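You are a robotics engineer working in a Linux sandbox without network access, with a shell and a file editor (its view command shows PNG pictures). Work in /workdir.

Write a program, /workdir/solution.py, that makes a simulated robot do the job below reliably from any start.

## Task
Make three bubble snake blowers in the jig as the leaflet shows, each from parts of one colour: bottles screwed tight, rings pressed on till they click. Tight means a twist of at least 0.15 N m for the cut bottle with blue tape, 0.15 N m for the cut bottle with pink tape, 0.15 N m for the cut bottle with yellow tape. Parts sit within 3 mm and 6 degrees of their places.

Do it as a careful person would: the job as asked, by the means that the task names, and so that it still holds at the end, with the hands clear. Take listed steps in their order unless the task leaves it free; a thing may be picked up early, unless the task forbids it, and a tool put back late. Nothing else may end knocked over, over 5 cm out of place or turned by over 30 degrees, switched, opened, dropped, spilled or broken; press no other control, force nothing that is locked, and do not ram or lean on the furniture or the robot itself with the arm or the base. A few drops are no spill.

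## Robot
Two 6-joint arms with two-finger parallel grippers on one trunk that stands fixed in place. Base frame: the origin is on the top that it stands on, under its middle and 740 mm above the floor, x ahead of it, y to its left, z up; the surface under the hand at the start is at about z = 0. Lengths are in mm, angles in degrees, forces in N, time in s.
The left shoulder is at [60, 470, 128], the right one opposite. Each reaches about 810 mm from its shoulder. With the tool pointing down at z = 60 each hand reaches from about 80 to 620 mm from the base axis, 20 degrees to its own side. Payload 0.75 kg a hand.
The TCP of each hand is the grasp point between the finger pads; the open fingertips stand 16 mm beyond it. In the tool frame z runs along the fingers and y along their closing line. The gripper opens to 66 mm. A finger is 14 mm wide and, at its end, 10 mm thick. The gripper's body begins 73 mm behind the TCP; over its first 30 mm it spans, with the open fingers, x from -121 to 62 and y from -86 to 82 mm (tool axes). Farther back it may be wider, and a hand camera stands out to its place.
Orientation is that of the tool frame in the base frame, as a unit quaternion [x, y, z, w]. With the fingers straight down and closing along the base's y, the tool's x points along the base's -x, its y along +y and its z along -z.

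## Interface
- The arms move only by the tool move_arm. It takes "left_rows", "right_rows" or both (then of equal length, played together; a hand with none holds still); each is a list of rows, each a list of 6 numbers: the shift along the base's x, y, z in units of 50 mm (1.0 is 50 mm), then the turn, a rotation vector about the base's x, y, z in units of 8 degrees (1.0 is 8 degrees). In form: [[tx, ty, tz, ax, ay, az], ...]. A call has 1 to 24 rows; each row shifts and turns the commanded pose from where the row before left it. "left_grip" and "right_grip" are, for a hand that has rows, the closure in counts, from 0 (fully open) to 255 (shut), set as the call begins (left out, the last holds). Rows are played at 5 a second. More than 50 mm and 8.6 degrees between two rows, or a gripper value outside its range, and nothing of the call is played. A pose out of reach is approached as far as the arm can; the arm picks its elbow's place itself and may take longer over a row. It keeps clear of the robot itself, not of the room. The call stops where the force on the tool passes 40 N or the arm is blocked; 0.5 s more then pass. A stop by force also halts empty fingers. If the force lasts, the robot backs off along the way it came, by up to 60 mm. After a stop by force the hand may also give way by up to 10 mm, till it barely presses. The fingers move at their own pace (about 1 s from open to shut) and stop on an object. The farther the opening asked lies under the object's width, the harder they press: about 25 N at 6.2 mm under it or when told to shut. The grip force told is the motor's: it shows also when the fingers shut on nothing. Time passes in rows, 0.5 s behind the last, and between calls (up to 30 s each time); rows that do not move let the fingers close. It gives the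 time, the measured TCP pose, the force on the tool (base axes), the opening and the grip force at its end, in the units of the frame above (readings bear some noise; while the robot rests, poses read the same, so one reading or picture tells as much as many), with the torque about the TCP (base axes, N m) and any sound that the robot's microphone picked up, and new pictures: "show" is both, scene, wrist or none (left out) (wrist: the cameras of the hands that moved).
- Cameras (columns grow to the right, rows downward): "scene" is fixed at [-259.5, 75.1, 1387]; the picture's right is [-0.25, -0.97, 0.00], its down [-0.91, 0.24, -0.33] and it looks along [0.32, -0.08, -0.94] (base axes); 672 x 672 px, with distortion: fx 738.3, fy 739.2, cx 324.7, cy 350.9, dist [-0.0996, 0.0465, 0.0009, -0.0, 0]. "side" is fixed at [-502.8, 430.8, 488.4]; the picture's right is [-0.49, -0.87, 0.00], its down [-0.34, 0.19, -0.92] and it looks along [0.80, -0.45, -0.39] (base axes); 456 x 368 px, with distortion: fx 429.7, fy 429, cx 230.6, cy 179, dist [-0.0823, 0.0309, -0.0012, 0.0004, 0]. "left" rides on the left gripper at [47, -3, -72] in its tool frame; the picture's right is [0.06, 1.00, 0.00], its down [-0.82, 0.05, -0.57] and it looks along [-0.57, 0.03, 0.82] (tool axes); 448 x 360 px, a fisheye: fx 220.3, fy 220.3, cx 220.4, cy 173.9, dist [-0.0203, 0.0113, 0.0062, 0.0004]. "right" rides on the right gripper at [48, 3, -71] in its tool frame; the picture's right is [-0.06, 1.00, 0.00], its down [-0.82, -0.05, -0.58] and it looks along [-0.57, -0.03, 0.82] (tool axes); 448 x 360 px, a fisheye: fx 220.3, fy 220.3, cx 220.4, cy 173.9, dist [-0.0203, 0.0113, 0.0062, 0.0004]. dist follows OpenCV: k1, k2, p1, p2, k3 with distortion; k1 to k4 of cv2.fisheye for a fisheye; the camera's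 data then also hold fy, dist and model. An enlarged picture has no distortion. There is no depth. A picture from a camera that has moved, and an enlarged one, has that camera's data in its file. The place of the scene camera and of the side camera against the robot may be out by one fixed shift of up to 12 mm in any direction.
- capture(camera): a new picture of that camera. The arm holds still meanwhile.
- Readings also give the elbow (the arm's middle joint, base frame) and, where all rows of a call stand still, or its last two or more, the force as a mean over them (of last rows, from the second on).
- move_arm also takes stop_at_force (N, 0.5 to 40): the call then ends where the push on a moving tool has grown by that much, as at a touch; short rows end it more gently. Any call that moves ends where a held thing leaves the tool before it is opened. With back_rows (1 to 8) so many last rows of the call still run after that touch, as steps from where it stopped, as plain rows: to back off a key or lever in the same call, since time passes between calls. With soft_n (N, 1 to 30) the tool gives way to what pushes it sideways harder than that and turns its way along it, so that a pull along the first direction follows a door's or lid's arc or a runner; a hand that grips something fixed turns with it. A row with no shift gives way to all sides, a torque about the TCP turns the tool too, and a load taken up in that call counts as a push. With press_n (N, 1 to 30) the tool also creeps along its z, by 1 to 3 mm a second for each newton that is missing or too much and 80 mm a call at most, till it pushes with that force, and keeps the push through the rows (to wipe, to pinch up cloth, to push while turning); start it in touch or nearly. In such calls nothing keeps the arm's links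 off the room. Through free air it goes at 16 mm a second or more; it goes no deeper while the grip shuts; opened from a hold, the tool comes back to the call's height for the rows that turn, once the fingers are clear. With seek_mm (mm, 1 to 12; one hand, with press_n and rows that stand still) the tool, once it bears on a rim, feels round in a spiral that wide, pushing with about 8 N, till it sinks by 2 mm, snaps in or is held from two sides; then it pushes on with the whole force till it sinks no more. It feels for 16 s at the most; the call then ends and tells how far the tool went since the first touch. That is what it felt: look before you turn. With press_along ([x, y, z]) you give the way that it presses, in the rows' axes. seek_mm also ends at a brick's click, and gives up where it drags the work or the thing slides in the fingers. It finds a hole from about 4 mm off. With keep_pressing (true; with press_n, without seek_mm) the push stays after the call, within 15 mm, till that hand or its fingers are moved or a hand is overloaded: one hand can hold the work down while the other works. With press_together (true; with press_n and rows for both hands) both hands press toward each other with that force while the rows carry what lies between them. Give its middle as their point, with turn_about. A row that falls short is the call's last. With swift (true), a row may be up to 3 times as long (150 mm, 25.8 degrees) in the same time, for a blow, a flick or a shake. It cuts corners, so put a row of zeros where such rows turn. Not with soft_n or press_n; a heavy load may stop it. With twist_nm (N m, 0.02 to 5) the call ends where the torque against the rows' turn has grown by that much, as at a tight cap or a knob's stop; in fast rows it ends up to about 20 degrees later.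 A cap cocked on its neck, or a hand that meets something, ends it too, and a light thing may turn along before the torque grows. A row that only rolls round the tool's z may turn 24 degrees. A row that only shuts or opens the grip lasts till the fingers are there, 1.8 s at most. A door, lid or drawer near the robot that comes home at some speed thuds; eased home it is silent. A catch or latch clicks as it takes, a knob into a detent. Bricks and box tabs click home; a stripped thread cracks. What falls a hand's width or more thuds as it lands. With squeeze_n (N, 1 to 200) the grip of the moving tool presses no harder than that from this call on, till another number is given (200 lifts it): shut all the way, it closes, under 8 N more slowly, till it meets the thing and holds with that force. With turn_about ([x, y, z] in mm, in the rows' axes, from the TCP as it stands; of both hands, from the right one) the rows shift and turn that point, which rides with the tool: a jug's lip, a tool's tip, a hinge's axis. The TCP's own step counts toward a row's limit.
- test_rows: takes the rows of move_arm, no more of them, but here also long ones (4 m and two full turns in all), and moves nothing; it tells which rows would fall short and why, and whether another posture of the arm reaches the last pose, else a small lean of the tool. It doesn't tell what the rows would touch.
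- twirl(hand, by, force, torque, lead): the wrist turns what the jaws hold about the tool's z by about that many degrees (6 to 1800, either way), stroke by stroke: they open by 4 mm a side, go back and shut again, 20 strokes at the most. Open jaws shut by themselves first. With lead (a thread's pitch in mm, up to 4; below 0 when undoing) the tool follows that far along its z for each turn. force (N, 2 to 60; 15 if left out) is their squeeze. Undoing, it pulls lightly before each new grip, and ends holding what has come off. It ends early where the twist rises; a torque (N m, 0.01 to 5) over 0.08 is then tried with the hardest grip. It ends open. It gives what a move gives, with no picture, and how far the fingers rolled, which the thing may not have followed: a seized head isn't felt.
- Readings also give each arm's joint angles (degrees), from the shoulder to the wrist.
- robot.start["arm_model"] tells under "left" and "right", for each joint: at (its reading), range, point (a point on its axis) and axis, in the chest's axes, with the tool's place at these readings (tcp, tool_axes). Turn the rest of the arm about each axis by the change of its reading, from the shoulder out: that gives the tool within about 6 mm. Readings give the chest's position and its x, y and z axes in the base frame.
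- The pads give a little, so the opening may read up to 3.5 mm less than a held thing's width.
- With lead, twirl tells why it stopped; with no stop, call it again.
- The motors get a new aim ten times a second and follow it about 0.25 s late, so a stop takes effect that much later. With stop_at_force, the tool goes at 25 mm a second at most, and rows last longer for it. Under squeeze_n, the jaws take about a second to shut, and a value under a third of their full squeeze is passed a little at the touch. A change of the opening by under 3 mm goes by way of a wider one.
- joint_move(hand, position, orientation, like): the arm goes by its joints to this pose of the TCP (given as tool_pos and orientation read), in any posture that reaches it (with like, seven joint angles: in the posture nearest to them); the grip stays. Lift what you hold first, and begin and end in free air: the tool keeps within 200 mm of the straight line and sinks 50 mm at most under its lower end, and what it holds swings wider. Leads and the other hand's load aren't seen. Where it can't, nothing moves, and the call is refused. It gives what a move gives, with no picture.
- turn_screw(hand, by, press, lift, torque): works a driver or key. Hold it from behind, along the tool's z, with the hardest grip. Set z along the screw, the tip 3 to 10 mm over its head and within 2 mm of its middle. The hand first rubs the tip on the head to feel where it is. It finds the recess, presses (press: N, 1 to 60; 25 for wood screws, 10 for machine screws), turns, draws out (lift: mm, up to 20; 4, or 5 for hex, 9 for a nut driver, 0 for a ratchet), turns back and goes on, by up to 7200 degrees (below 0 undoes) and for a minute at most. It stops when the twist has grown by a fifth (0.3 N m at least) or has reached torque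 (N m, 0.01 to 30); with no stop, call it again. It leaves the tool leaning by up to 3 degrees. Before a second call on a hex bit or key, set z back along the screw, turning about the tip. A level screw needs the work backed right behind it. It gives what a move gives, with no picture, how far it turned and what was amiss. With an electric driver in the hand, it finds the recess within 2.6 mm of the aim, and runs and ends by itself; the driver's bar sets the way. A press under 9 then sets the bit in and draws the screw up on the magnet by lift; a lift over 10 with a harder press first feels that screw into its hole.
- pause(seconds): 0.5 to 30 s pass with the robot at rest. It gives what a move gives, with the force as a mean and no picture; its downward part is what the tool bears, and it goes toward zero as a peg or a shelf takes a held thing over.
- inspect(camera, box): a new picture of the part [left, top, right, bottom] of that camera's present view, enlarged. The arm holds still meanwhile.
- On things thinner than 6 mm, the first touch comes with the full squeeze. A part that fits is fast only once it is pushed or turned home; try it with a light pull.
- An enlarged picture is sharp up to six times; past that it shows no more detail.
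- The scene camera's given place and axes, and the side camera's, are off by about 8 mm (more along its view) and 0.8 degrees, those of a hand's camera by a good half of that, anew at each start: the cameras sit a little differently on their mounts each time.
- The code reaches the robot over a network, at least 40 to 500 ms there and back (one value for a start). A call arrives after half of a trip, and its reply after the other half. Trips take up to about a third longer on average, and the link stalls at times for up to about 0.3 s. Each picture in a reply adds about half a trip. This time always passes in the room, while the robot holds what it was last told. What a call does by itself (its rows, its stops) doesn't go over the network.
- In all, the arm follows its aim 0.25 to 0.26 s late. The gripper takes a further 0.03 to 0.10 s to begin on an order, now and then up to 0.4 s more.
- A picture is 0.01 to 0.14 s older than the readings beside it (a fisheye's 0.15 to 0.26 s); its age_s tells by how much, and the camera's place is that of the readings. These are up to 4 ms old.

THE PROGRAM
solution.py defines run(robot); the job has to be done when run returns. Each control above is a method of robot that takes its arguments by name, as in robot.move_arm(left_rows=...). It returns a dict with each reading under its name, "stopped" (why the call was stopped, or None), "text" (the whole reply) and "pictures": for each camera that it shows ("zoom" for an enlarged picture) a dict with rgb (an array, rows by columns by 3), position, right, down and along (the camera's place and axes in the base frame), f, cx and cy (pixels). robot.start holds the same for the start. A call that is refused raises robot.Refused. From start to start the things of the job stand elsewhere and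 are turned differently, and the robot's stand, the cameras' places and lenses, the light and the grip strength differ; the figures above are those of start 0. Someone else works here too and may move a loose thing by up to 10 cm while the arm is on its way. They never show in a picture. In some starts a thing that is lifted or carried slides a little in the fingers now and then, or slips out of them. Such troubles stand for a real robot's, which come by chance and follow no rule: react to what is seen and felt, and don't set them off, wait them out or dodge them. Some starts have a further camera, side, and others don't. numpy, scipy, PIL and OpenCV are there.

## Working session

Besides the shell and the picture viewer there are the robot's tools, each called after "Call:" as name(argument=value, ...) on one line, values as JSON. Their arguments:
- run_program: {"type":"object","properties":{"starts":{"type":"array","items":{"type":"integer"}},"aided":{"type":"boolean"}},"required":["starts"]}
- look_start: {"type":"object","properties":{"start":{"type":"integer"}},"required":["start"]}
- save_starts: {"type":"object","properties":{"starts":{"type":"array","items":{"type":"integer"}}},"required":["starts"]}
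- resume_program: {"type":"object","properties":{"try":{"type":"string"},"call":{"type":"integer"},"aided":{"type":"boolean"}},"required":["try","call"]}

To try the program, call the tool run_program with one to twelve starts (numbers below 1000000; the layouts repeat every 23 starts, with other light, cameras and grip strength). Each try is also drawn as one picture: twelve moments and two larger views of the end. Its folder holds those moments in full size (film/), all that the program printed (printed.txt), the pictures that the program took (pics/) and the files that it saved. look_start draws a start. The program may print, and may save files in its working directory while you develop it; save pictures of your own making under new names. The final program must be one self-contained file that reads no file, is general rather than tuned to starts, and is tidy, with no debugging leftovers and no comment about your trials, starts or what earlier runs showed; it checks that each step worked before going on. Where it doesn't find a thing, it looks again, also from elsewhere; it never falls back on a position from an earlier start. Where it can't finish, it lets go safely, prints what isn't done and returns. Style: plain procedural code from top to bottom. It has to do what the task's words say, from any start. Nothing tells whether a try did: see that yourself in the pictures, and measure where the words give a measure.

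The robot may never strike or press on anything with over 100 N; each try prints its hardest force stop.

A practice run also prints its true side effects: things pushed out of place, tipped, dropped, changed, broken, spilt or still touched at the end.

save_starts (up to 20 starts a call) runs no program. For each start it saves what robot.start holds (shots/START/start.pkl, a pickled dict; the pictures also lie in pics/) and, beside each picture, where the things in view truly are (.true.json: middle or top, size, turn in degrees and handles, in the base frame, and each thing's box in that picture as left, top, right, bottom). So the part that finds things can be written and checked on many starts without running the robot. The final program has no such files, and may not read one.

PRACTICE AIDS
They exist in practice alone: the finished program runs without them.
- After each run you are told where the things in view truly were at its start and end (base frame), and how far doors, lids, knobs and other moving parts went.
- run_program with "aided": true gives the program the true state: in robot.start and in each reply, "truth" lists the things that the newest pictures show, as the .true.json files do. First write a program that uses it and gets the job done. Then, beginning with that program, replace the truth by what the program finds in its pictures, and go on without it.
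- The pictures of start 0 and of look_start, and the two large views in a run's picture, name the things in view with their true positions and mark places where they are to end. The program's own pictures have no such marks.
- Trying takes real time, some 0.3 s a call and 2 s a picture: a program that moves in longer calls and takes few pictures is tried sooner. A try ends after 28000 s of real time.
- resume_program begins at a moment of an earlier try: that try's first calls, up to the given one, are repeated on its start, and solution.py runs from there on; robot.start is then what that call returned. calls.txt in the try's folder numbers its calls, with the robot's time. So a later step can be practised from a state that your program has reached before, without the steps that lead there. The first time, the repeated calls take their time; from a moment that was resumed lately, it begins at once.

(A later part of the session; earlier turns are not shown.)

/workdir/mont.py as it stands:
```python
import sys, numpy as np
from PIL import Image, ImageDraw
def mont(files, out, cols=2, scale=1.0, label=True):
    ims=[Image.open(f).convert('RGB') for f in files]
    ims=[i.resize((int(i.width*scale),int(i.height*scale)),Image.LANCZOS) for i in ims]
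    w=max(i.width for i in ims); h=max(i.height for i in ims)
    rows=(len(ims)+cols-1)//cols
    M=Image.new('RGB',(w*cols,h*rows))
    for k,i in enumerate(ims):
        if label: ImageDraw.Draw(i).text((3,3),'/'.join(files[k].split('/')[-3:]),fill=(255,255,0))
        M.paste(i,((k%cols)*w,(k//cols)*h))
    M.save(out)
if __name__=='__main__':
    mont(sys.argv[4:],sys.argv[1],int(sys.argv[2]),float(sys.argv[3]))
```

Call:
run_program(starts=[26,36,43,44,23,25,28,29,31,34], aided=true)

```text
start 26: the program ran to its end; ended at 1394 s after 766 calls; force stops 0; side effects: none; picture: runs/031_start26/film.png
truly, at the start (base frame, mm): blue mouthpiece middle [272.0, 294.0, 22.0], turned -103.0 degrees; one-way valve middle [93.0, 315.0, 13.0], turned 2.0 degrees; blue terry hood middle [281.0, -516.0, 11.0], turned 43.0 degrees; pink mouthpiece middle [166.0, 385.0, 22.0], turned 178.0 degrees; one-way valve middle [215.0, 132.0, 13.0], turned -113.0 degrees; pink terry hood middle [159.0, 19.0, 11.0], turned 54.0 degrees; yellow mouthpiece middle [155.0, 217.0, 22.0], turned -26.0 degrees; one-way valve middle [380.0, -6.0, 13.0], turned -43.0 degrees; yellow terry hood middle [188.0, -226.0, 11.0], turned 47.0 degrees; cut bottle with blue tape middle [156.0, 160.0, 24.0], turned -66.0 degrees; blue clamp ring middle [426.0, -188.0, 7.0], turned 141.0 degrees; cut bottle with pink tape middle [344.0, 366.0, 58.0], turned -65.0 degrees; pink clamp ring middle [326.0, -406.0, 7.0], turned 138.0 degrees; cut bottle with yellow tape middle [305.0, 250.0, 24.0], turned 94.0 degrees; yellow clamp ring middle [140.0, -83.0, 7.0], turned -37.0 degrees; peg board middle [426.0, 241.0, 17.0], turned -91.0 degrees
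truly, at the end (base frame, mm): blue mouthpiece middle [305.0, 55.0, 35.0], turned -92.0 degrees; one-way valve middle [304.0, -50.0, 56.0], turned 148.0 degrees; blue terry hood middle [305.0, 54.0, 152.0], turned -19.0 degrees; pink mouthpiece middle [305.0, -50.0, 35.0], turned 147.0 degrees; one-way valve middle [305.0, 56.0, 56.0], turned -107.0 degrees; pink terry hood middle [305.0, -50.0, 152.0], turned 33.0 degrees; yellow mouthpiece middle [305.0, -155.0, 35.0], turned 28.0 degrees; one-way valve middle [306.0, -155.0, 56.0], turned -40.0 degrees; yellow terry hood middle [305.0, -155.0, 152.0], turned 37.0 degrees; cut bottle with blue tape middle [305.0, 55.0, 103.0], turned -36.0 degrees; blue clamp ring middle [305.0, 55.0, 158.0], turned 140.0 degrees; cut bottle with pink tape middle [305.0, -50.0, 103.0], turned -10.0 degrees; pink clamp ring middle [305.0, -50.0, 158.0], turned 156.0 degrees; cut bottle with yellow tape middle [305.0, -155.0, 103.0], turned 93.0 degrees; yellow clamp ring middle [305.0, -155.0, 158.0], turned -63.0 degrees; peg board middle [426.0, 241.0, 17.0], turned -91.0 degrees
1394s All three blowers are assembled.

start 36: the program ran to its end; ended at 2754 s after 968 calls; force stops 0; side effects: none; picture: runs/031_start36/film.png
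truly, at the start (base frame, mm): blue mouthpiece middle [517.0, 365.0, 22.0], turned 102.0 degrees; one-way valve middle [240.0, 90.0, 13.0], turned -169.0 degrees; blue terry hood middle [388.0, -321.0, 11.0], turned -57.0 degrees; pink mouthpiece middle [137.0, 312.0, 22.0], turned -30.0 degrees; one-way valve middle [98.0, -91.0, 13.0], turned 96.0 degrees; pink terry hood middle [211.0, -113.0, 11.0], turned 50.0 degrees; yellow mouthpiece middle [536.0, 207.0, 22.0], turned 161.0 degrees; one-way valve middle [395.0, 368.0, 13.0], turned 11.0 degrees; yellow terry hood middle [248.0, -590.0, 11.0], turned 39.0 degrees; cut bottle with blue tape middle [340.0, -153.0, 70.0], turned -90.0 degrees; blue clamp ring middle [367.0, -547.0, 7.0], turned 93.0 degrees; cut bottle with pink tape middle [446.0, 31.0, 24.0], turned -90.0 degrees; pink clamp ring middle [149.0, -261.0, 7.0], turned -53.0 degrees; cut bottle with yellow tape middle [147.0, 209.0, 58.0], turned -140.0 degrees; yellow clamp ring middle [258.0, -356.0, 7.0], turned -174.0 degrees; peg board middle [415.0, 190.0, 17.0], turned -90.0 degrees
truly, at the end (base frame, mm): blue mouthpiece middle [305.0, 5.0, 35.0], turned 28.0 degrees; one-way valve middle [305.0, -101.0, 56.0], turned 171.0 degrees; blue terry hood middle [305.0, 5.0, 152.0], turned -23.0 degrees; pink mouthpiece middle [305.0, -100.0, 35.0], turned 27.0 degrees; one-way valve middle [305.0, -206.0, 56.0], turned 54.0 degrees; pink terry hood middle [305.0, -100.0, 152.0], turned -32.0 degrees; yellow mouthpiece middle [305.0, -205.0, 35.0], turned 28.0 degrees; one-way valve middle [305.0, 5.0, 56.0], turned -45.0 degrees; yellow terry hood middle [305.0, -205.0, 152.0], turned 84.0 degrees; cut bottle with blue tape middle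 [305.0, 5.0, 103.0], turned -127.0 degrees; blue clamp ring middle [305.0, 5.0, 158.0], turned 172.0 degrees; cut bottle with pink tape middle [305.0, -100.0, 103.0], turned -82.0 degrees; pink clamp ring middle [305.0, -100.0, 158.0], turned -72.0 degrees; cut bottle with yellow tape middle [305.0, -205.0, 103.0], turned -80.0 degrees; yellow clamp ring middle [305.0, -205.0, 158.0], turned 154.0 degrees; peg board middle [415.0, 190.0, 17.0], turned -90.0 degrees
2430s the yellow hood is not where it was
2754s All three blowers are assembled.

start 43: the program ran to its end; ended at 1508 s after 782 calls; force stops 0; side effects: none; picture: runs/031_start43/film.png
truly, at the start (base frame, mm): blue mouthpiece middle [515.0, 316.0, 22.0], turned 166.0 degrees; one-way valve middle [252.0, 267.0, 13.0], turned -6.0 degrees; blue terry hood middle [181.0, -39.0, 11.0], turned -35.0 degrees; pink mouthpiece middle [236.0, 405.0, 22.0], turned -169.0 degrees; one-way valve middle [366.0, 120.0, 13.0], turned -64.0 degrees; pink terry hood middle [422.0, -126.0, 11.0], turned 7.0 degrees; yellow mouthpiece middle [93.0, 263.0, 22.0], turned -46.0 degrees; one-way valve middle [216.0, 97.0, 13.0], turned -93.0 degrees; yellow terry hood middle [445.0, -477.0, 11.0], turned -179.0 degrees; cut bottle with blue tape middle [231.0, 199.0, 24.0], turned -91.0 degrees; blue clamp ring middle [296.0, -474.0, 7.0], turned 168.0 degrees; cut bottle with pink tape middle [347.0, 289.0, 72.0], turned -90.0 degrees; pink clamp ring middle [89.0, -142.0, 7.0], turned 165.0 degrees; cut bottle with yellow tape middle [483.0, 442.0, 58.0], turned 73.0 degrees; yellow clamp ring middle [298.0, -297.0, 7.0], turned 174.0 degrees; peg board middle [379.0, 291.0, 17.0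], turned -86.0 degrees
truly, at the end (base frame, mm): blue mouthpiece middle [305.0, 105.0, 35.0], turned 88.0 degrees; one-way valve middle [306.0, -106.0, 56.0], turned -151.0 degrees; blue terry hood middle [305.0, 105.0, 152.0], turned -12.0 degrees; pink mouthpiece middle [305.0, 0.0, 35.0], turned 28.0 degrees; one-way valve middle [305.0, 0.0, 56.0], turned -122.0 degrees; pink terry hood middle [305.0, 0.0, 152.0], turned 42.0 degrees; yellow mouthpiece middle [305.0, -105.0, 35.0], turned 29.0 degrees; one-way valve middle [306.0, 105.0, 56.0], turned -88.0 degrees; yellow terry hood middle [305.0, -105.0, 152.0], turned -126.0 degrees; cut bottle with blue tape middle [305.0, 105.0, 103.0], turned -124.0 degrees; blue clamp ring middle [305.0, 105.0, 158.0], turned -88.0 degrees; cut bottle with pink tape middle [305.0, 0.0, 103.0], turned 3.0 degrees; pink clamp ring middle [305.0, 0.0, 158.0], turned 147.0 degrees; cut bottle with yellow tape middle [305.0, -105.0, 103.0], turned 61.0 degrees; yellow clamp ring middle [305.0, -105.0, 158.0], turned -157.0 degrees; peg board middle [379.0, 291.0, 17.0], turned -86.0 degrees
88s stopped in row 12 (left hand): the held thing left the tool; the commanded pose is now the measured one
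299s the blue mouthpiece is not where it was
393s stopped in row 9 (left hand): the held thing left the tool; the commanded pose is now the measured one
1508s All three blowers are assembled.

start 44: the program ran to its end; ended at 1360 s after 249 calls; force stops 0; side effects: none; picture: runs/031_start44/film.png
truly, at the start (base frame, mm): blue mouthpiece middle [236.0, 19.0, 22.0], turned -15.0 degrees; one-way valve middle [360.0, -208.0, 13.0], turned 31.0 degrees; blue terry hood middle [202.0, -459.0, 11.0], turned -45.0 degrees; pink mouthpiece middle [150.0, 333.0, 22.0], turned -21.0 degrees; one-way valve middle [161.0, 179.0, 13.0], turned -119.0 degrees; pink terry hood middle [138.0, -614.0, 11.0], turned 67.0 degrees; yellow mouthpiece middle [178.0, -207.0, 22.0], turned 23.0 degrees; one-way valve middle [176.0, 115.0, 13.0], turned 98.0 degrees; yellow terry hood middle [349.0, -495.0, 11.0], turned 36.0 degrees; cut bottle with blue tape middle [305.0, 435.0, 24.0], turned 18.0 degrees; blue clamp ring middle [548.0, -397.0, 7.0], turned -172.0 degrees; cut bottle with pink tape middle [497.0, 240.0, 58.0], turned 102.0 degrees; pink clamp ring middle [462.0, -251.0, 7.0], turned 171.0 degrees; cut bottle with yellow tape middle [443.0, 66.0, 58.0], turned 58.0 degrees; yellow clamp ring middle [339.0, -343.0, 7.0], turned -15.0 degrees; peg board middle [356.0, 204.0, 17.0], turned -72.0 degrees
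truly, at the end (base frame, mm): blue mouthpiece middle [236.0, 19.0, 22.0], turned -15.0 degrees; one-way valve middle [360.0, -208.0, 13.0], turned 31.0 degrees; blue terry hood middle [202.0, -459.0, 11.0], turned -45.0 degrees; pink mouthpiece middle [150.0, 333.0, 22.0], turned -21.0 degrees; one-way valve middle [161.0, 179.0, 13.0], turned -119.0 degrees; pink terry hood middle [138.0, -614.0, 11.0], turned 67.0 degrees; yellow mouthpiece middle [305.0, -205.0, 35.0], turned 31.0 degrees; one-way valve middle [176.0, 115.0, 13.0], turned 98.0 degrees; yellow terry hood middle [349.0, -495.0, 11.0], turned 36.0 degrees; cut bottle with blue tape middle [305.0, 435.0, 24.0], turned 18.0 degrees; blue clamp ring middle [548.0, -397.0, 7.0], turned -172.0 degrees; cut bottle with pink tape middle [497.0, 240.0, 58.0], turned 102.0 degrees; pink clamp ring middle [462.0, -251.0, 7.0], turned 171.0 degrees; cut bottle with yellow tape middle [443.0, 66.0, 58.0], turned 58.0 degrees; yellow clamp ring middle [339.0, -343.0, 7.0], turned -15.0 degrees; peg board middle [356.0, 204.0, 17.0], turned -72.0 degrees
292s the blue mouthpiece is not where it was
684s the blue mouthpiece is not where it was
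860s the blue mouthpiece is not where it was
1352s the blue mouthpiece is not where it was
1360s Not done: blue mouthpiece, pink mouthpiece, blue valve, pink valve, yellow valve, blue bottle, pink bottle, yellow bottle, blue hood, pink hood, yellow hood, blue ring, pink ring, yellow ring

start 23: the program ran to its end; ended at 1344 s after 725 calls; force stops 0; side effects: none; picture: runs/031_start23/film.png
truly, at the start (base frame, mm): blue mouthpiece middle [224.0, 190.0, 22.0], turned -105.0 degrees; one-way valve middle [369.0, -151.0, 13.0], turned 167.0 degrees; blue terry hood middle [492.0, -384.0, 11.0], turned -91.0 degrees; pink mouthpiece middle [267.0, 257.0, 22.0], turned -156.0 degrees; one-way valve middle [148.0, -60.0, 13.0], turned 31.0 degrees; pink terry hood middle [233.0, -104.0, 11.0], turned -154.0 degrees; yellow mouthpiece middle [92.0, 251.0, 22.0], turned -29.0 degrees; one-way valve middle [264.0, 114.0, 13.0], turned -115.0 degrees; yellow terry hood middle [269.0, -562.0, 11.0], turned 32.0 degrees; cut bottle with blue tape middle [488.0, 256.0, 58.0], turned 62.0 degrees; blue clamp ring middle [217.0, -196.0, 7.0], turned -90.0 degrees; cut bottle with pink tape middle [397.0, 62.0, 58.0], turned 50.0 degrees; pink clamp ring middle [184.0, -377.0, 7.0], turned 130.0 degrees; cut bottle with yellow tape middle [398.0, 143.0, 72.0], turned -126.0 degrees; yellow clamp ring middle [420.0, -247.0, 7.0], turned 65.0 degrees; peg board middle [384.0, 220.0, 17.0], turned -98.0 degrees
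truly, at the end (base frame, mm): blue mouthpiece middle [305.0, 5.0, 35.0], turned -92.0 degrees; one-way valve middle [304.0, -101.0, 56.0], turned -151.0 degrees; blue terry hood middle [304.0, 5.0, 152.0], turned -53.0 degrees; pink mouthpiece middle [305.0, -100.0, 35.0], turned -153.0 degrees; one-way valve middle [305.0, -206.0, 56.0], turned 1.0 degrees; pink terry hood middle [305.0, -100.0, 152.0], turned 41.0 degrees; yellow mouthpiece middle [305.0, -205.0, 35.0], turned -32.0 degrees; one-way valve middle [305.0, 5.0, 56.0], turned -106.0 degrees; yellow terry hood middle [305.0, -205.0, 152.0], turned 109.0 degrees; cut bottle with blue tape middle [305.0, 5.0, 103.0], turned 125.0 degrees; blue clamp ring middle [305.0, 5.0, 158.0], turned -71.0 degrees; cut bottle with pink tape middle [305.0, -100.0, 103.0], turned 69.0 degrees; pink clamp ring middle [305.0, -100.0, 158.0], turned 98.0 degrees; cut bottle with yellow tape middle [305.0, -205.0, 103.0], turned -136.0 degrees; yellow clamp ring middle [305.0, -205.0, 158.0], turned 72.0 degrees; peg board middle [384.0, 220.0, 17.0], turned -98.0 degrees
77s the blue mouthpiece is not where it was
1344s All three blowers are assembled.

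start 25: the program ran to its end; ended at 1303 s after 725 calls; force stops 0; side effects: none; picture: runs/031_start25/film.png
truly, at the start (base frame, mm): blue mouthpiece middle [142.0, 155.0, 22.0], turned 162.0 degrees; one-way valve middle [342.0, 324.0, 13.0], turned 67.0 degrees; blue terry hood middle [211.0, -27.0, 11.0], turned 4.0 degrees; pink mouthpiece middle [166.0, 233.0, 22.0], turned -68.0 degrees; one-way valve middle [206.0, 528.0, 13.0], turned -51.0 degrees; pink terry hood middle [440.0, -137.0, 11.0], turned 89.0 degrees; yellow mouthpiece middle [233.0, 152.0, 22.0], turned 77.0 degrees; one-way valve middle [262.0, 525.0, 13.0], turned -147.0 degrees; yellow terry hood middle [218.0, -198.0, 11.0], turned -137.0 degrees; cut bottle with blue tape middle [364.0, -33.0, 58.0], turned 57.0 degrees; blue clamp ring middle [434.0, -246.0, 7.0], turned 123.0 degrees; cut bottle with pink tape middle [362.0, 118.0, 58.0], turned -162.0 degrees; pink clamp ring middle [274.0, -294.0, 7.0], turned -149.0 degrees; cut bottle with yellow tape middle [233.0, 316.0, 58.0], turned -56.0 degrees; yellow clamp ring middle [216.0, -444.0, 7.0], turned 150.0 degrees; leaflet middle [606.0, 195.0, 133.0], turned -87.0 degrees
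truly, at the end (base frame, mm): blue mouthpiece middle [305.0, 205.0, 35.0], turned 148.0 degrees; one-way valve middle [305.0, -4.0, 56.0], turned 47.0 degrees; blue terry hood middle [305.0, 205.0, 152.0], turned 76.0 degrees; pink mouthpiece middle [305.0, 100.0, 35.0], turned 28.0 degrees; one-way valve middle [305.0, 101.0, 56.0], turned 159.0 degrees; pink terry hood middle [305.0, 100.0, 152.0], turned 93.0 degrees; yellow mouthpiece middle [305.0, -5.0, 35.0], turned 88.0 degrees; one-way valve middle [304.0, 204.0, 56.0], turned 142.0 degrees; yellow terry hood middle [305.0, -6.0, 152.0], turned -141.0 degrees; cut bottle with blue tape middle [305.0, 205.0, 103.0], turned 166.0 degrees; blue clamp ring middle [305.0, 205.0, 158.0], turned -158.0 degrees; cut bottle with pink tape middle [305.0, 100.0, 103.0], turned -56.0 degrees; pink clamp ring middle [305.0, 100.0, 158.0], turned 131.0 degrees; cut bottle with yellow tape middle [305.0, -5.0, 103.0], turned -1.0 degrees; yellow clamp ring middle [305.0, -5.0, 158.0], turned -9.0 degrees; peg board middle [415.0, 390.0, 17.0], turned -90.0 degrees
1302s All three blowers are assembled.

start 28: the program ran to its end; ended at 1232 s after 662 calls; force stops 0; side effects: none; picture: runs/031_start28/film.png
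truly, at the start (base frame, mm): blue mouthpiece middle [240.0, -24.0, 22.0], turned 1.0 degrees; one-way valve middle [244.0, 80.0, 13.0], turned 120.0 degrees; blue terry hood middle [331.0, -416.0, 11.0], turned 147.0 degrees; pink mouthpiece middle [86.0, -11.0, 22.0], turned -153.0 degrees; one-way valve middle [555.0, 301.0, 13.0], turned -36.0 degrees; pink terry hood middle [103.0, -599.0, 11.0], turned -106.0 degrees; yellow mouthpiece middle [223.0, 146.0, 22.0], turned -10.0 degrees; one-way valve middle [79.0, 102.0, 13.0], turned 9.0 degrees; yellow terry hood middle [216.0, -227.0, 11.0], turned 27.0 degrees; cut bottle with blue tape middle [366.0, -194.0, 58.0], turned 36.0 degrees; blue clamp ring middle [438.0, -311.0, 7.0], turned -38.0 degrees; cut bottle with pink tape middle [200.0, 288.0, 58.0], turned 96.0 degrees; pink clamp ring middle [439.0, -485.0, 7.0], turned -95.0 degrees; cut bottle with yellow tape middle [348.0, 261.0, 72.0], turned 110.0 degrees; yellow clamp ring middle [116.0, -183.0, 7.0], turned -158.0 degrees; peg board middle [323.0, 259.0, 17.0], turned -98.0 degrees
truly, at the end (base frame, mm): blue mouthpiece middle [305.0, 5.0, 35.0], turned 28.0 degrees; one-way valve middle [305.0, -101.0, 56.0], turned 62.0 degrees; blue terry hood middle [305.0, 5.0, 152.0], turned -169.0 degrees; pink mouthpiece middle [305.0, -100.0, 35.0], turned -92.0 degrees; one-way valve middle [306.0, 4.0, 56.0], turned -84.0 degrees; pink terry hood middle [305.0, -99.0, 152.0], turned -10.0 degrees; yellow mouthpiece middle [305.0, -205.0, 35.0], turned -91.0 degrees; one-way valve middle [304.0, -206.0, 56.0], turned -45.0 degrees; yellow terry hood middle [305.0, -204.0, 152.0], turned -85.0 degrees; cut bottle with blue tape middle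 [305.0, 5.0, 103.0], turned 178.0 degrees; blue clamp ring middle [305.0, 5.0, 158.0], turned -7.0 degrees; cut bottle with pink tape middle [305.0, -100.0, 103.0], turned 169.0 degrees; pink clamp ring middle [305.0, -100.0, 158.0], turned -37.0 degrees; cut bottle with yellow tape middle [305.0, -205.0, 103.0], turned 158.0 degrees; yellow clamp ring middle [305.0, -205.0, 158.0], turned 169.0 degrees; peg board middle [323.0, 259.0, 17.0], turned -98.0 degrees
320s the orange valve is not where it was
1232s All three blowers are assembled.

start 29: the program ran to its end; ended at 1235 s after 665 calls; force stops 0; side effects: none; picture: runs/031_start29/film.png
truly, at the start (base frame, mm): blue mouthpiece middle [185.0, 12.0, 22.0], turned -97.0 degrees; one-way valve middle [229.0, 370.0, 13.0], turned -30.0 degrees; blue terry hood middle [83.0, -334.0, 11.0], turned 70.0 degrees; pink mouthpiece middle [206.0, 204.0, 22.0], turned -166.0 degrees; one-way valve middle [177.0, 265.0, 13.0], turned 30.0 degrees; pink terry hood middle [152.0, -120.0, 11.0], turned 11.0 degrees; yellow mouthpiece middle [551.0, 238.0, 22.0], turned -97.0 degrees; one-way valve middle [81.0, 7.0, 13.0], turned 84.0 degrees; yellow terry hood middle [250.0, -536.0, 11.0], turned 150.0 degrees; cut bottle with blue tape middle [414.0, 50.0, 58.0], turned 134.0 degrees; blue clamp ring middle [464.0, -91.0, 7.0], turned -179.0 degrees; cut bottle with pink tape middle [329.0, -92.0, 70.0], turned 143.0 degrees; pink clamp ring middle [433.0, -386.0, 7.0], turned 127.0 degrees; cut bottle with yellow tape middle [132.0, 184.0, 58.0], turned 129.0 degrees; yellow clamp ring middle [392.0, -276.0, 7.0], turned -154.0 degrees; peg board middle [415.0, 240.0, 17.0],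 turned -90.0 degrees
truly, at the end (base frame, mm): blue mouthpiece middle [305.0, 55.0, 35.0], turned -91.0 degrees; one-way valve middle [304.0, 54.0, 56.0], turned -63.0 degrees; blue terry hood middle [305.0, 55.0, 152.0], turned -86.0 degrees; pink mouthpiece middle [305.0, -50.0, 35.0], turned -152.0 degrees; one-way valve middle [305.0, -50.0, 56.0], turned 58.0 degrees; pink terry hood middle [305.0, -50.0, 152.0], turned 4.0 degrees; yellow mouthpiece middle [305.0, -155.0, 35.0], turned -152.0 degrees; one-way valve middle [305.0, -156.0, 56.0], turned 122.0 degrees; yellow terry hood middle [305.0, -156.0, 152.0], turned -139.0 degrees; cut bottle with blue tape middle [305.0, 55.0, 103.0], turned 68.0 degrees; blue clamp ring middle [305.0, 55.0, 158.0], turned -164.0 degrees; cut bottle with pink tape middle [305.0, -50.0, 103.0], turned -147.0 degrees; pink clamp ring middle [305.0, -50.0, 158.0], turned 141.0 degrees; cut bottle with yellow tape middle [305.0, -155.0, 103.0], turned -128.0 degrees; yellow clamp ring middle [305.0, -155.0, 158.0], turned -141.0 degrees; peg board middle [415.0, 240.0, 17.0], turned -90.0 degrees
1235s All three blowers are assembled.

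start 31: the program ran to its end; ended at 1229 s after 674 calls; force stops 0; side effects: none; picture: runs/031_start31/film.png
truly, at the start (base frame, mm): blue mouthpiece middle [200.0, 318.0, 22.0], turned 74.0 degrees; one-way valve middle [528.0, 73.0, 13.0], turned -130.0 degrees; blue terry hood middle [95.0, -73.0, 11.0], turned 82.0 degrees; pink mouthpiece middle [332.0, 198.0, 22.0], turned 28.0 degrees; one-way valve middle [334.0, 318.0, 13.0], turned -3.0 degrees; pink terry hood middle [206.0, 34.0, 11.0], turned 161.0 degrees; yellow mouthpiece middle [343.0, 404.0, 22.0], turned -70.0 degrees; one-way valve middle [272.0, 117.0, 13.0], turned -138.0 degrees; yellow terry hood middle [188.0, -380.0, 11.0], turned 18.0 degrees; cut bottle with blue tape middle [134.0, 127.0, 58.0], turned -18.0 degrees; blue clamp ring middle [227.0, -199.0, 7.0], turned 69.0 degrees; cut bottle with pink tape middle [224.0, 233.0, 58.0], turned 34.0 degrees; pink clamp ring middle [360.0, -568.0, 7.0], turned -72.0 degrees; cut bottle with yellow tape middle [362.0, 103.0, 58.0], turned 30.0 degrees; yellow clamp ring middle [380.0, -154.0, 7.0], turned 3.0 degrees; peg board middle [414.0, 196.0, 17.0], turned -91.0 degrees
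truly, at the end (base frame, mm): blue mouthpiece middle [305.0, 5.0, 35.0], turned 88.0 degrees; one-way valve middle [304.0, -204.0, 56.0], turned -126.0 degrees; blue terry hood middle [305.0, 5.0, 152.0], turned 51.0 degrees; pink mouthpiece middle [305.0, -100.0, 35.0], turned 88.0 degrees; one-way valve middle [304.0, 6.0, 56.0], turned -37.0 degrees; pink terry hood middle [305.0, -100.0, 152.0], turned 98.0 degrees; yellow mouthpiece middle [305.0, -205.0, 35.0], turned 148.0 degrees; one-way valve middle [306.0, -101.0, 56.0], turned -152.0 degrees; yellow terry hood middle [305.0, -205.0, 152.0], turned 39.0 degrees; cut bottle with blue tape middle [305.0, 5.0, 103.0], turned 120.0 degrees; blue clamp ring middle [305.0, 5.0, 158.0], turned -164.0 degrees; cut bottle with pink tape middle [305.0, -100.0, 103.0], turned 98.0 degrees; pink clamp ring middle [305.0, -100.0, 158.0], turned 1.0 degrees; cut bottle with yellow tape middle [305.0, -205.0, 103.0], turned 83.0 degrees; yellow clamp ring middle [305.0, -205.0, 158.0], turned 51.0 degrees; peg board middle [414.0, 196.0, 17.0], turned -91.0 degrees
1228s All three blowers are assembled.

start 34: the program ran to its end; ended at 1544 s after 695 calls; force stops 0; side effects: none; picture: runs/031_start34/film.png
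truly, at the start (base frame, mm): blue mouthpiece middle [299.0, 318.0, 22.0], turned -163.0 degrees; one-way valve middle [374.0, 23.0, 13.0], turned 13.0 degrees; blue terry hood middle [185.0, -189.0, 11.0], turned -139.0 degrees; pink mouthpiece middle [225.0, 496.0, 22.0], turned 76.0 degrees; one-way valve middle [443.0, 16.0, 13.0], turned -27.0 degrees; pink terry hood middle [145.0, -2.0, 11.0], turned -8.0 degrees; yellow mouthpiece middle [245.0, 407.0, 22.0], turned -137.0 degrees; one-way valve middle [245.0, 103.0, 13.0], turned 103.0 degrees; yellow terry hood middle [234.0, -418.0, 11.0], turned -129.0 degrees; cut bottle with blue tape middle [269.0, -41.0, 70.0], turned -77.0 degrees; blue clamp ring middle [46.0, -281.0, 7.0], turned -169.0 degrees; cut bottle with pink tape middle [438.0, -58.0, 58.0], turned 16.0 degrees; pink clamp ring middle [407.0, -257.0, 7.0], turned 36.0 degrees; cut bottle with yellow tape middle [469.0, 346.0, 72.0], turned -55.0 degrees; yellow clamp ring middle [325.0, -426.0, 7.0], turned -90.0 degrees; peg board middle [440.0, 319.0, 17.0], turned -112.0 degrees
truly, at the end (base frame, mm): blue mouthpiece middle [305.0, 105.0, 35.0], turned 148.0 degrees; one-way valve middle [304.0, -105.0, 56.0], turned 100.0 degrees; blue terry hood middle [305.0, 105.0, 152.0], turned -118.0 degrees; pink mouthpiece middle [305.0, 0.0, 35.0], turned -152.0 degrees; one-way valve middle [305.0, 0.0, 56.0], turned -102.0 degrees; pink terry hood middle [305.0, 0.0, 152.0], turned -26.0 degrees; yellow mouthpiece middle [305.0, -105.0, 35.0], turned 149.0 degrees; one-way valve middle [304.0, 106.0, 56.0], turned 52.0 degrees; yellow terry hood middle [305.0, -105.0, 152.0], turned -50.0 degrees; cut bottle with blue tape middle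 [305.0, 105.0, 103.0], turned -150.0 degrees; blue clamp ring middle [305.0, 105.0, 158.0], turned -105.0 degrees; cut bottle with pink tape middle [305.0, 0.0, 103.0], turned 162.0 degrees; pink clamp ring middle [305.0, 0.0, 158.0], turned 65.0 degrees; cut bottle with yellow tape middle [305.0, -105.0, 103.0], turned -16.0 degrees; yellow clamp ring middle [305.0, -105.0, 158.0], turned -38.0 degrees; peg board middle [440.0, 319.0, 17.0], turned -112.0 degrees
1544s All three blowers are assembled.
```

```bash
cd /workdir; grep -E "PLAN|PRINT|fit0.* pick |FOUND|calibrated" runs/031_start44/log.txt | sed -E 's/^ *//' | cut -c1-215 | head -14; echo; grep -B4 -A1 "left the tool" runs/031_start43/log.txt | grep -v PRINT | cut -c1-210; grep -E "PLAN|FOUND" runs/031_start43/log.txt | head -8 | cut -c1-170
```

```text
calibrated [0, 25] [array([ 0. ,  0.2, -0. ,  2.4,  1. , -0. ]), array([ 0. , -0.1,  0.1,  0.6, -0.9, -2.2])]
FOUND of 15: yellow hood [ 351. -495.   10.] l0 m1.74; blue hood [ 204. -459.   11.] l0 m1.71; pink hood [ 140. -614.   11.] l0 m1.68; orange valve [ 362. -208.   13.] l0 m1.63; blue ring [ 549. -396.    6.] l0 m1.4
FOUND of 15: yellow hood [ 351. -495.   11.] l0 m1.75; blue hood [ 204. -459.   11.] l0 m1.72; pink hood [ 140. -613.   12.] l0 m1.68; orange valve [ 362. -208.   13.] l0 m1.65; yellow ring [ 341. -343.    7.] l0 m1
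FOUND of 15: yellow hood [ 351. -495.   10.] l0 m1.77; pink hood [ 139. -614.    9.] l0 m1.70; blue hood [ 204. -459.   11.] l0 m1.70; orange valve [ 362. -208.   13.] l0 m1.64; blue ring [ 550. -396.    6.] l0 m1.4
FOUND of 15: yellow hood [ 351. -495.   10.] l0 m1.73; blue hood [ 203. -459.   11.] l0 m1.72; pink hood [ 140. -614.   11.] l0 m1.70; orange valve [ 362. -208.   14.] l0 m1.64; yellow ring [ 341. -343.    7.] l0 m1
PLAN ('mouthpiece', 'blue') at [237.8  21.3  -0.6] lean [0. 0.] yaw 44.3 cost 5.6 left tilt 30 socket blue -> [306.2   5.3  11.9] lean [0.1 0. ] yaw 30.2 cpu 594
fit0043 pick mouthpiece-blue NONE n10 sup 0.01 match 0.07 moved [ 2.   1.4 -3. ] [-0.1  0.   4.2] -> [239.8  22.7  -3.6] lean [0.  0.1] yaw 48.6 TRUE [236  19  22] tilt 0 err [ 3.8  3.7 -3.7]
PRINT the blue mouthpiece is not where it was
FOUND of 7: blue mouthpiece [218. -10.  22.] l0 m0.97; yellow bottle [ 167. -259.   28.] l91 m0.95; orange valve [ 365. -259.    7.] l102 m0.84
FOUND of 15: yellow hood [ 351. -495.   10.] l0 m1.74; blue hood [ 204. -459.   11.] l0 m1.72; pink hood [ 139. -614.   10.] l0 m1.67; orange valve [ 362. -207.   13.] l0 m1.66; blue ring [ 550. -396.    6.] l0 m1.4
FOUND of 15: yellow hood [ 351. -495.   11.] l0 m1.74; blue hood [ 203. -459.   12.] l0 m1.72; pink hood [ 140. -613.   11.] l0 m1.66; orange valve [ 362. -208.   15.] l0 m1.62; yellow ring [ 341. -343.    7.] l0 m1
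PLAN ('mouthpiece', 'yellow') at [ 179.3 -206.4   -0.1] lean [0. 0.] yaw 21.6 cost 5.6 right tilt 15 socket yellow -> [ 306.7 -204.7   11.9] lean [0.1 0. ] yaw 30.2 cpu 903
fit0075 pick mouthpiece-yellow ok n2 sup 0.68 match 0.96 moved [ 1.5  2.  -0.4] [0.3 0.1 1. ] -> [ 180.9 -204.4   -0.5] lean [ 0.1 -0.3] yaw 22.6 TRUE [ 178 -207   22] tilt 0 err [ 2.9  2.5 -0.6]
FOUND of 14: yellow hood [ 351. -495.   10.] l0 m1.74; blue hood [ 203. -459.   11.] l0 m1.71; pink hood [ 140. -614.   11.] l0 m1.69; orange valve [ 362. -208.   13.] l0 m1.66; blue ring [ 549. -396.    7.] l0 m1.4

#17 80s settle<pick  left_rows=1  | [516.3 321.6  50.3] F[1 0 3] Tq[0.08, 0.11, -0.01] w53.0 g0  
    settle miss [-0.2  0.4 -2.8] [ 0.1  0.1 -0.1]
#18 82s set_fingers<take_hold  left_rows=1 squeeze_n=20 left_grip=255  | [515.8 321.   49.2] F[-1  0  5] Tq[0.02, 0.2, -0.01] w33.9 g18  
#19 84s lift<pick  left_rows=7  | [512.2 319.   91.6] F[ 1  0 -5] Tq[0.03, -0.21, 0.02] w33.9 g18  
#20 88s travel<sight_seat  left_rows=12  | [333.5  83.4 120.1] F[-1  0  0] Tq[-0.02, 0.06, 0.02] w0.0 g14 STOP stopped in row 12 (left hand): the held thing left the tool; the commanded pose is now the measured
#21 89s let_go<free_hands  left_rows=1  | [333.6  83.4 120.1] F[-1  1  0] Tq[-0.02, 0.07, -0.03] w0.0 g14  
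--
#156 387s settle<pick  left_rows=1  | [128.4  94.5  29.7] F[ 1 -4 -3] Tq[0.09, 0.11, 0.03] w52.7 g0  
    settle miss [ 0.9 -0.4 -1.2] [-0.1 -0.2  0.1]
#157 388s set_fingers<take_hold  left_rows=1 squeeze_n=20 left_grip=255  | [128.9  93.1  31.1] F[ 1 -5  0] Tq[0.11, 0.15, 0.01] w34.1 g18  
#158 390s lift<pick  left_rows=6  | [129.   94.3  76.8] F[ 0 -1 -5] Tq[-0.15, -0.04, 0.01] w34.1 g18  
#159 393s travel<sight_seat  left_rows=24  | [199.   70.4 111.2] F[ 4 -6  0] Tq[0.06, 0.16, -0.07] w0.3 g22 STOP stopped in row 9 (left hand): the held thing left the tool; the commanded pose is now the measure
#160 394s let_go<free_hands  left_rows=1  | [199.3  70.8 110.9] F[ 2 -4  0] Tq[0.01, 0.1, -0.04] w0.3 g22  
    FOUND of 15: pink hood [ 418. -128.   11.] l0 m1.75; blue hood [177. -40.  11.] l0 m1.73; orange valve [363. 120.  14.] l0 m1.70; yellow hood [ 440. -481.    9.] l0 m
    PLAN ('mouthpiece', 'blue') at [514.5 315.1  -1. ] lean [0. 0.] yaw -13.0 cost 5.6 left tilt 15 socket blue -> [301.8 104.4  12.2] lean [0.  0.1] yaw -90.3 cpu 85
    FOUND of 15: pink hood [ 418. -128.   10.] l0 m1.76; orange valve [363. 120.  14.] l0 m1.71; blue hood [177. -40.  10.] l0 m1.71; yellow hood [ 439. -480.   10.] l0 m
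    PLAN ('mouthpiece', 'yellow') at [ 89.3 264.5   1.2] lean [0. 0.] yaw 12.8 cost 6.0 left tilt 30 socket yellow -> [ 300.6 -105.6   12.5] lean [0.  0.1] yaw 89.7 cpu 1
    PLAN ('mouthpiece', 'pink') at [234.7 407.1  -1. ] lean [0. 0.] yaw 9.6 cost 6.2 left tilt 15 socket pink -> [301.2  -0.6  12.3] lean [0.  0.1] yaw -150.3 cpu 160
    PLAN ('mouthpiece', 'blue') at [434.8  21.7  19.5] lean [53.4 20.8] yaw -52.7 cost 18.2 right tilt 30 socket None -> [ 398.2 -300.    23.5] lean [57.1  0. ] yaw 180.0
    FOUND of 1: blue mouthpiece [445.  93.  21.] l91 m1.47
    PLAN ('mouthpiece', 'blue') at [427.8 106.7  21.3] lean [ 45.7 -34.5] yaw 81.0 cost 14.8 left tilt 14 socket None -> [109.1 138.9  23.5] lean [ 28.5 -49.4] yaw 120.0 
```

```bash
cd /workdir && grep -E "FOUND|PLAN" runs/031_start36/log.txt | sed -E 's/ lean \[[^]]*\] yaw \S+//g; s/^ *//' | cut -c1-130 | head -14; python3 mont.py /tmp/m.png 4 0.8 $(grep -oE "fit0[0-9]+ pick mouthpiece-blue" runs/031_start44/log.txt | cut -c1-7 | sed 's#^#runs/031_start44/#; s#$#.jpg#')
```

```text
FOUND of 15: yellow hood [ 240. -595.   11.] l0 m1.68; pink hood [ 211. -116.   10.] l0 m1.68; orange valve [243.  88.  13.] l0 m1
FOUND of 15: yellow hood [ 240. -595.   10.] l0 m1.74; orange valve [402. 363.  13.] l0 m1.71; orange valve [ 98. -92.  13.] l0 m1
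FOUND of 15: pink hood [ 211. -116.   11.] l0 m1.69; yellow hood [ 240. -595.   11.] l0 m1.69; orange valve [243.  88.  13.] l0 m1
FOUND of 15: yellow hood [ 240. -595.   11.] l0 m1.72; orange valve [ 98. -92.  14.] l0 m1.71; pink hood [ 211. -116.   11.] l0 m1
PLAN ('mouthpiece', 'blue') at [525.7 358.1  -0.3] cost 5.4 left tilt 30 socket blue -> [306.9   0.6  12.2] cpu 338
FOUND of 14: pink hood [ 210. -116.   11.] l0 m1.68; yellow hood [ 241. -595.   11.] l0 m1.66; orange valve [243.  88.  13.] l0 m1
FOUND of 14: yellow hood [ 240. -595.   11.] l0 m1.71; orange valve [402. 363.  13.] l0 m1.70; orange valve [ 98. -92.  13.] l0 m1
PLAN ('mouthpiece', 'pink') at [143.3 309.9   0.7] cost 6.0 left tilt 30 socket pink -> [ 305.5 -104.4   12. ] cpu 493
FOUND of 13: yellow hood [ 240. -595.   11.] l0 m1.69; pink hood [ 210. -116.   11.] l0 m1.66; orange valve [243.  88.  13.] l0 m1
FOUND of 13: yellow hood [ 240. -595.   11.] l0 m1.74; orange valve [ 98. -92.  14.] l0 m1.72; orange valve [402. 363.  13.] l0 m1
PLAN ('mouthpiece', 'yellow') at [541.8 198.6  -0.3] cost 10.9 left tilt 15 socket None -> [135.  75.   0.] cpu 619
FOUND of 13: yellow hood [ 240. -595.   11.] l0 m1.70; pink hood [ 211. -116.   10.] l0 m1.66; orange valve [ 98. -92.  13.] l0 m1
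FOUND of 13: yellow hood [ 240. -595.   11.] l0 m1.72; orange valve [ 98. -92.  13.] l0 m1.70; orange valve [402. 363.  13.] l0 m1
PLAN ('mouthpiece', 'yellow') at [133.2  75.    0.2] cost 5.8 right tilt 15 socket yellow -> [ 304.  -209.4   11.9] cpu 759
```

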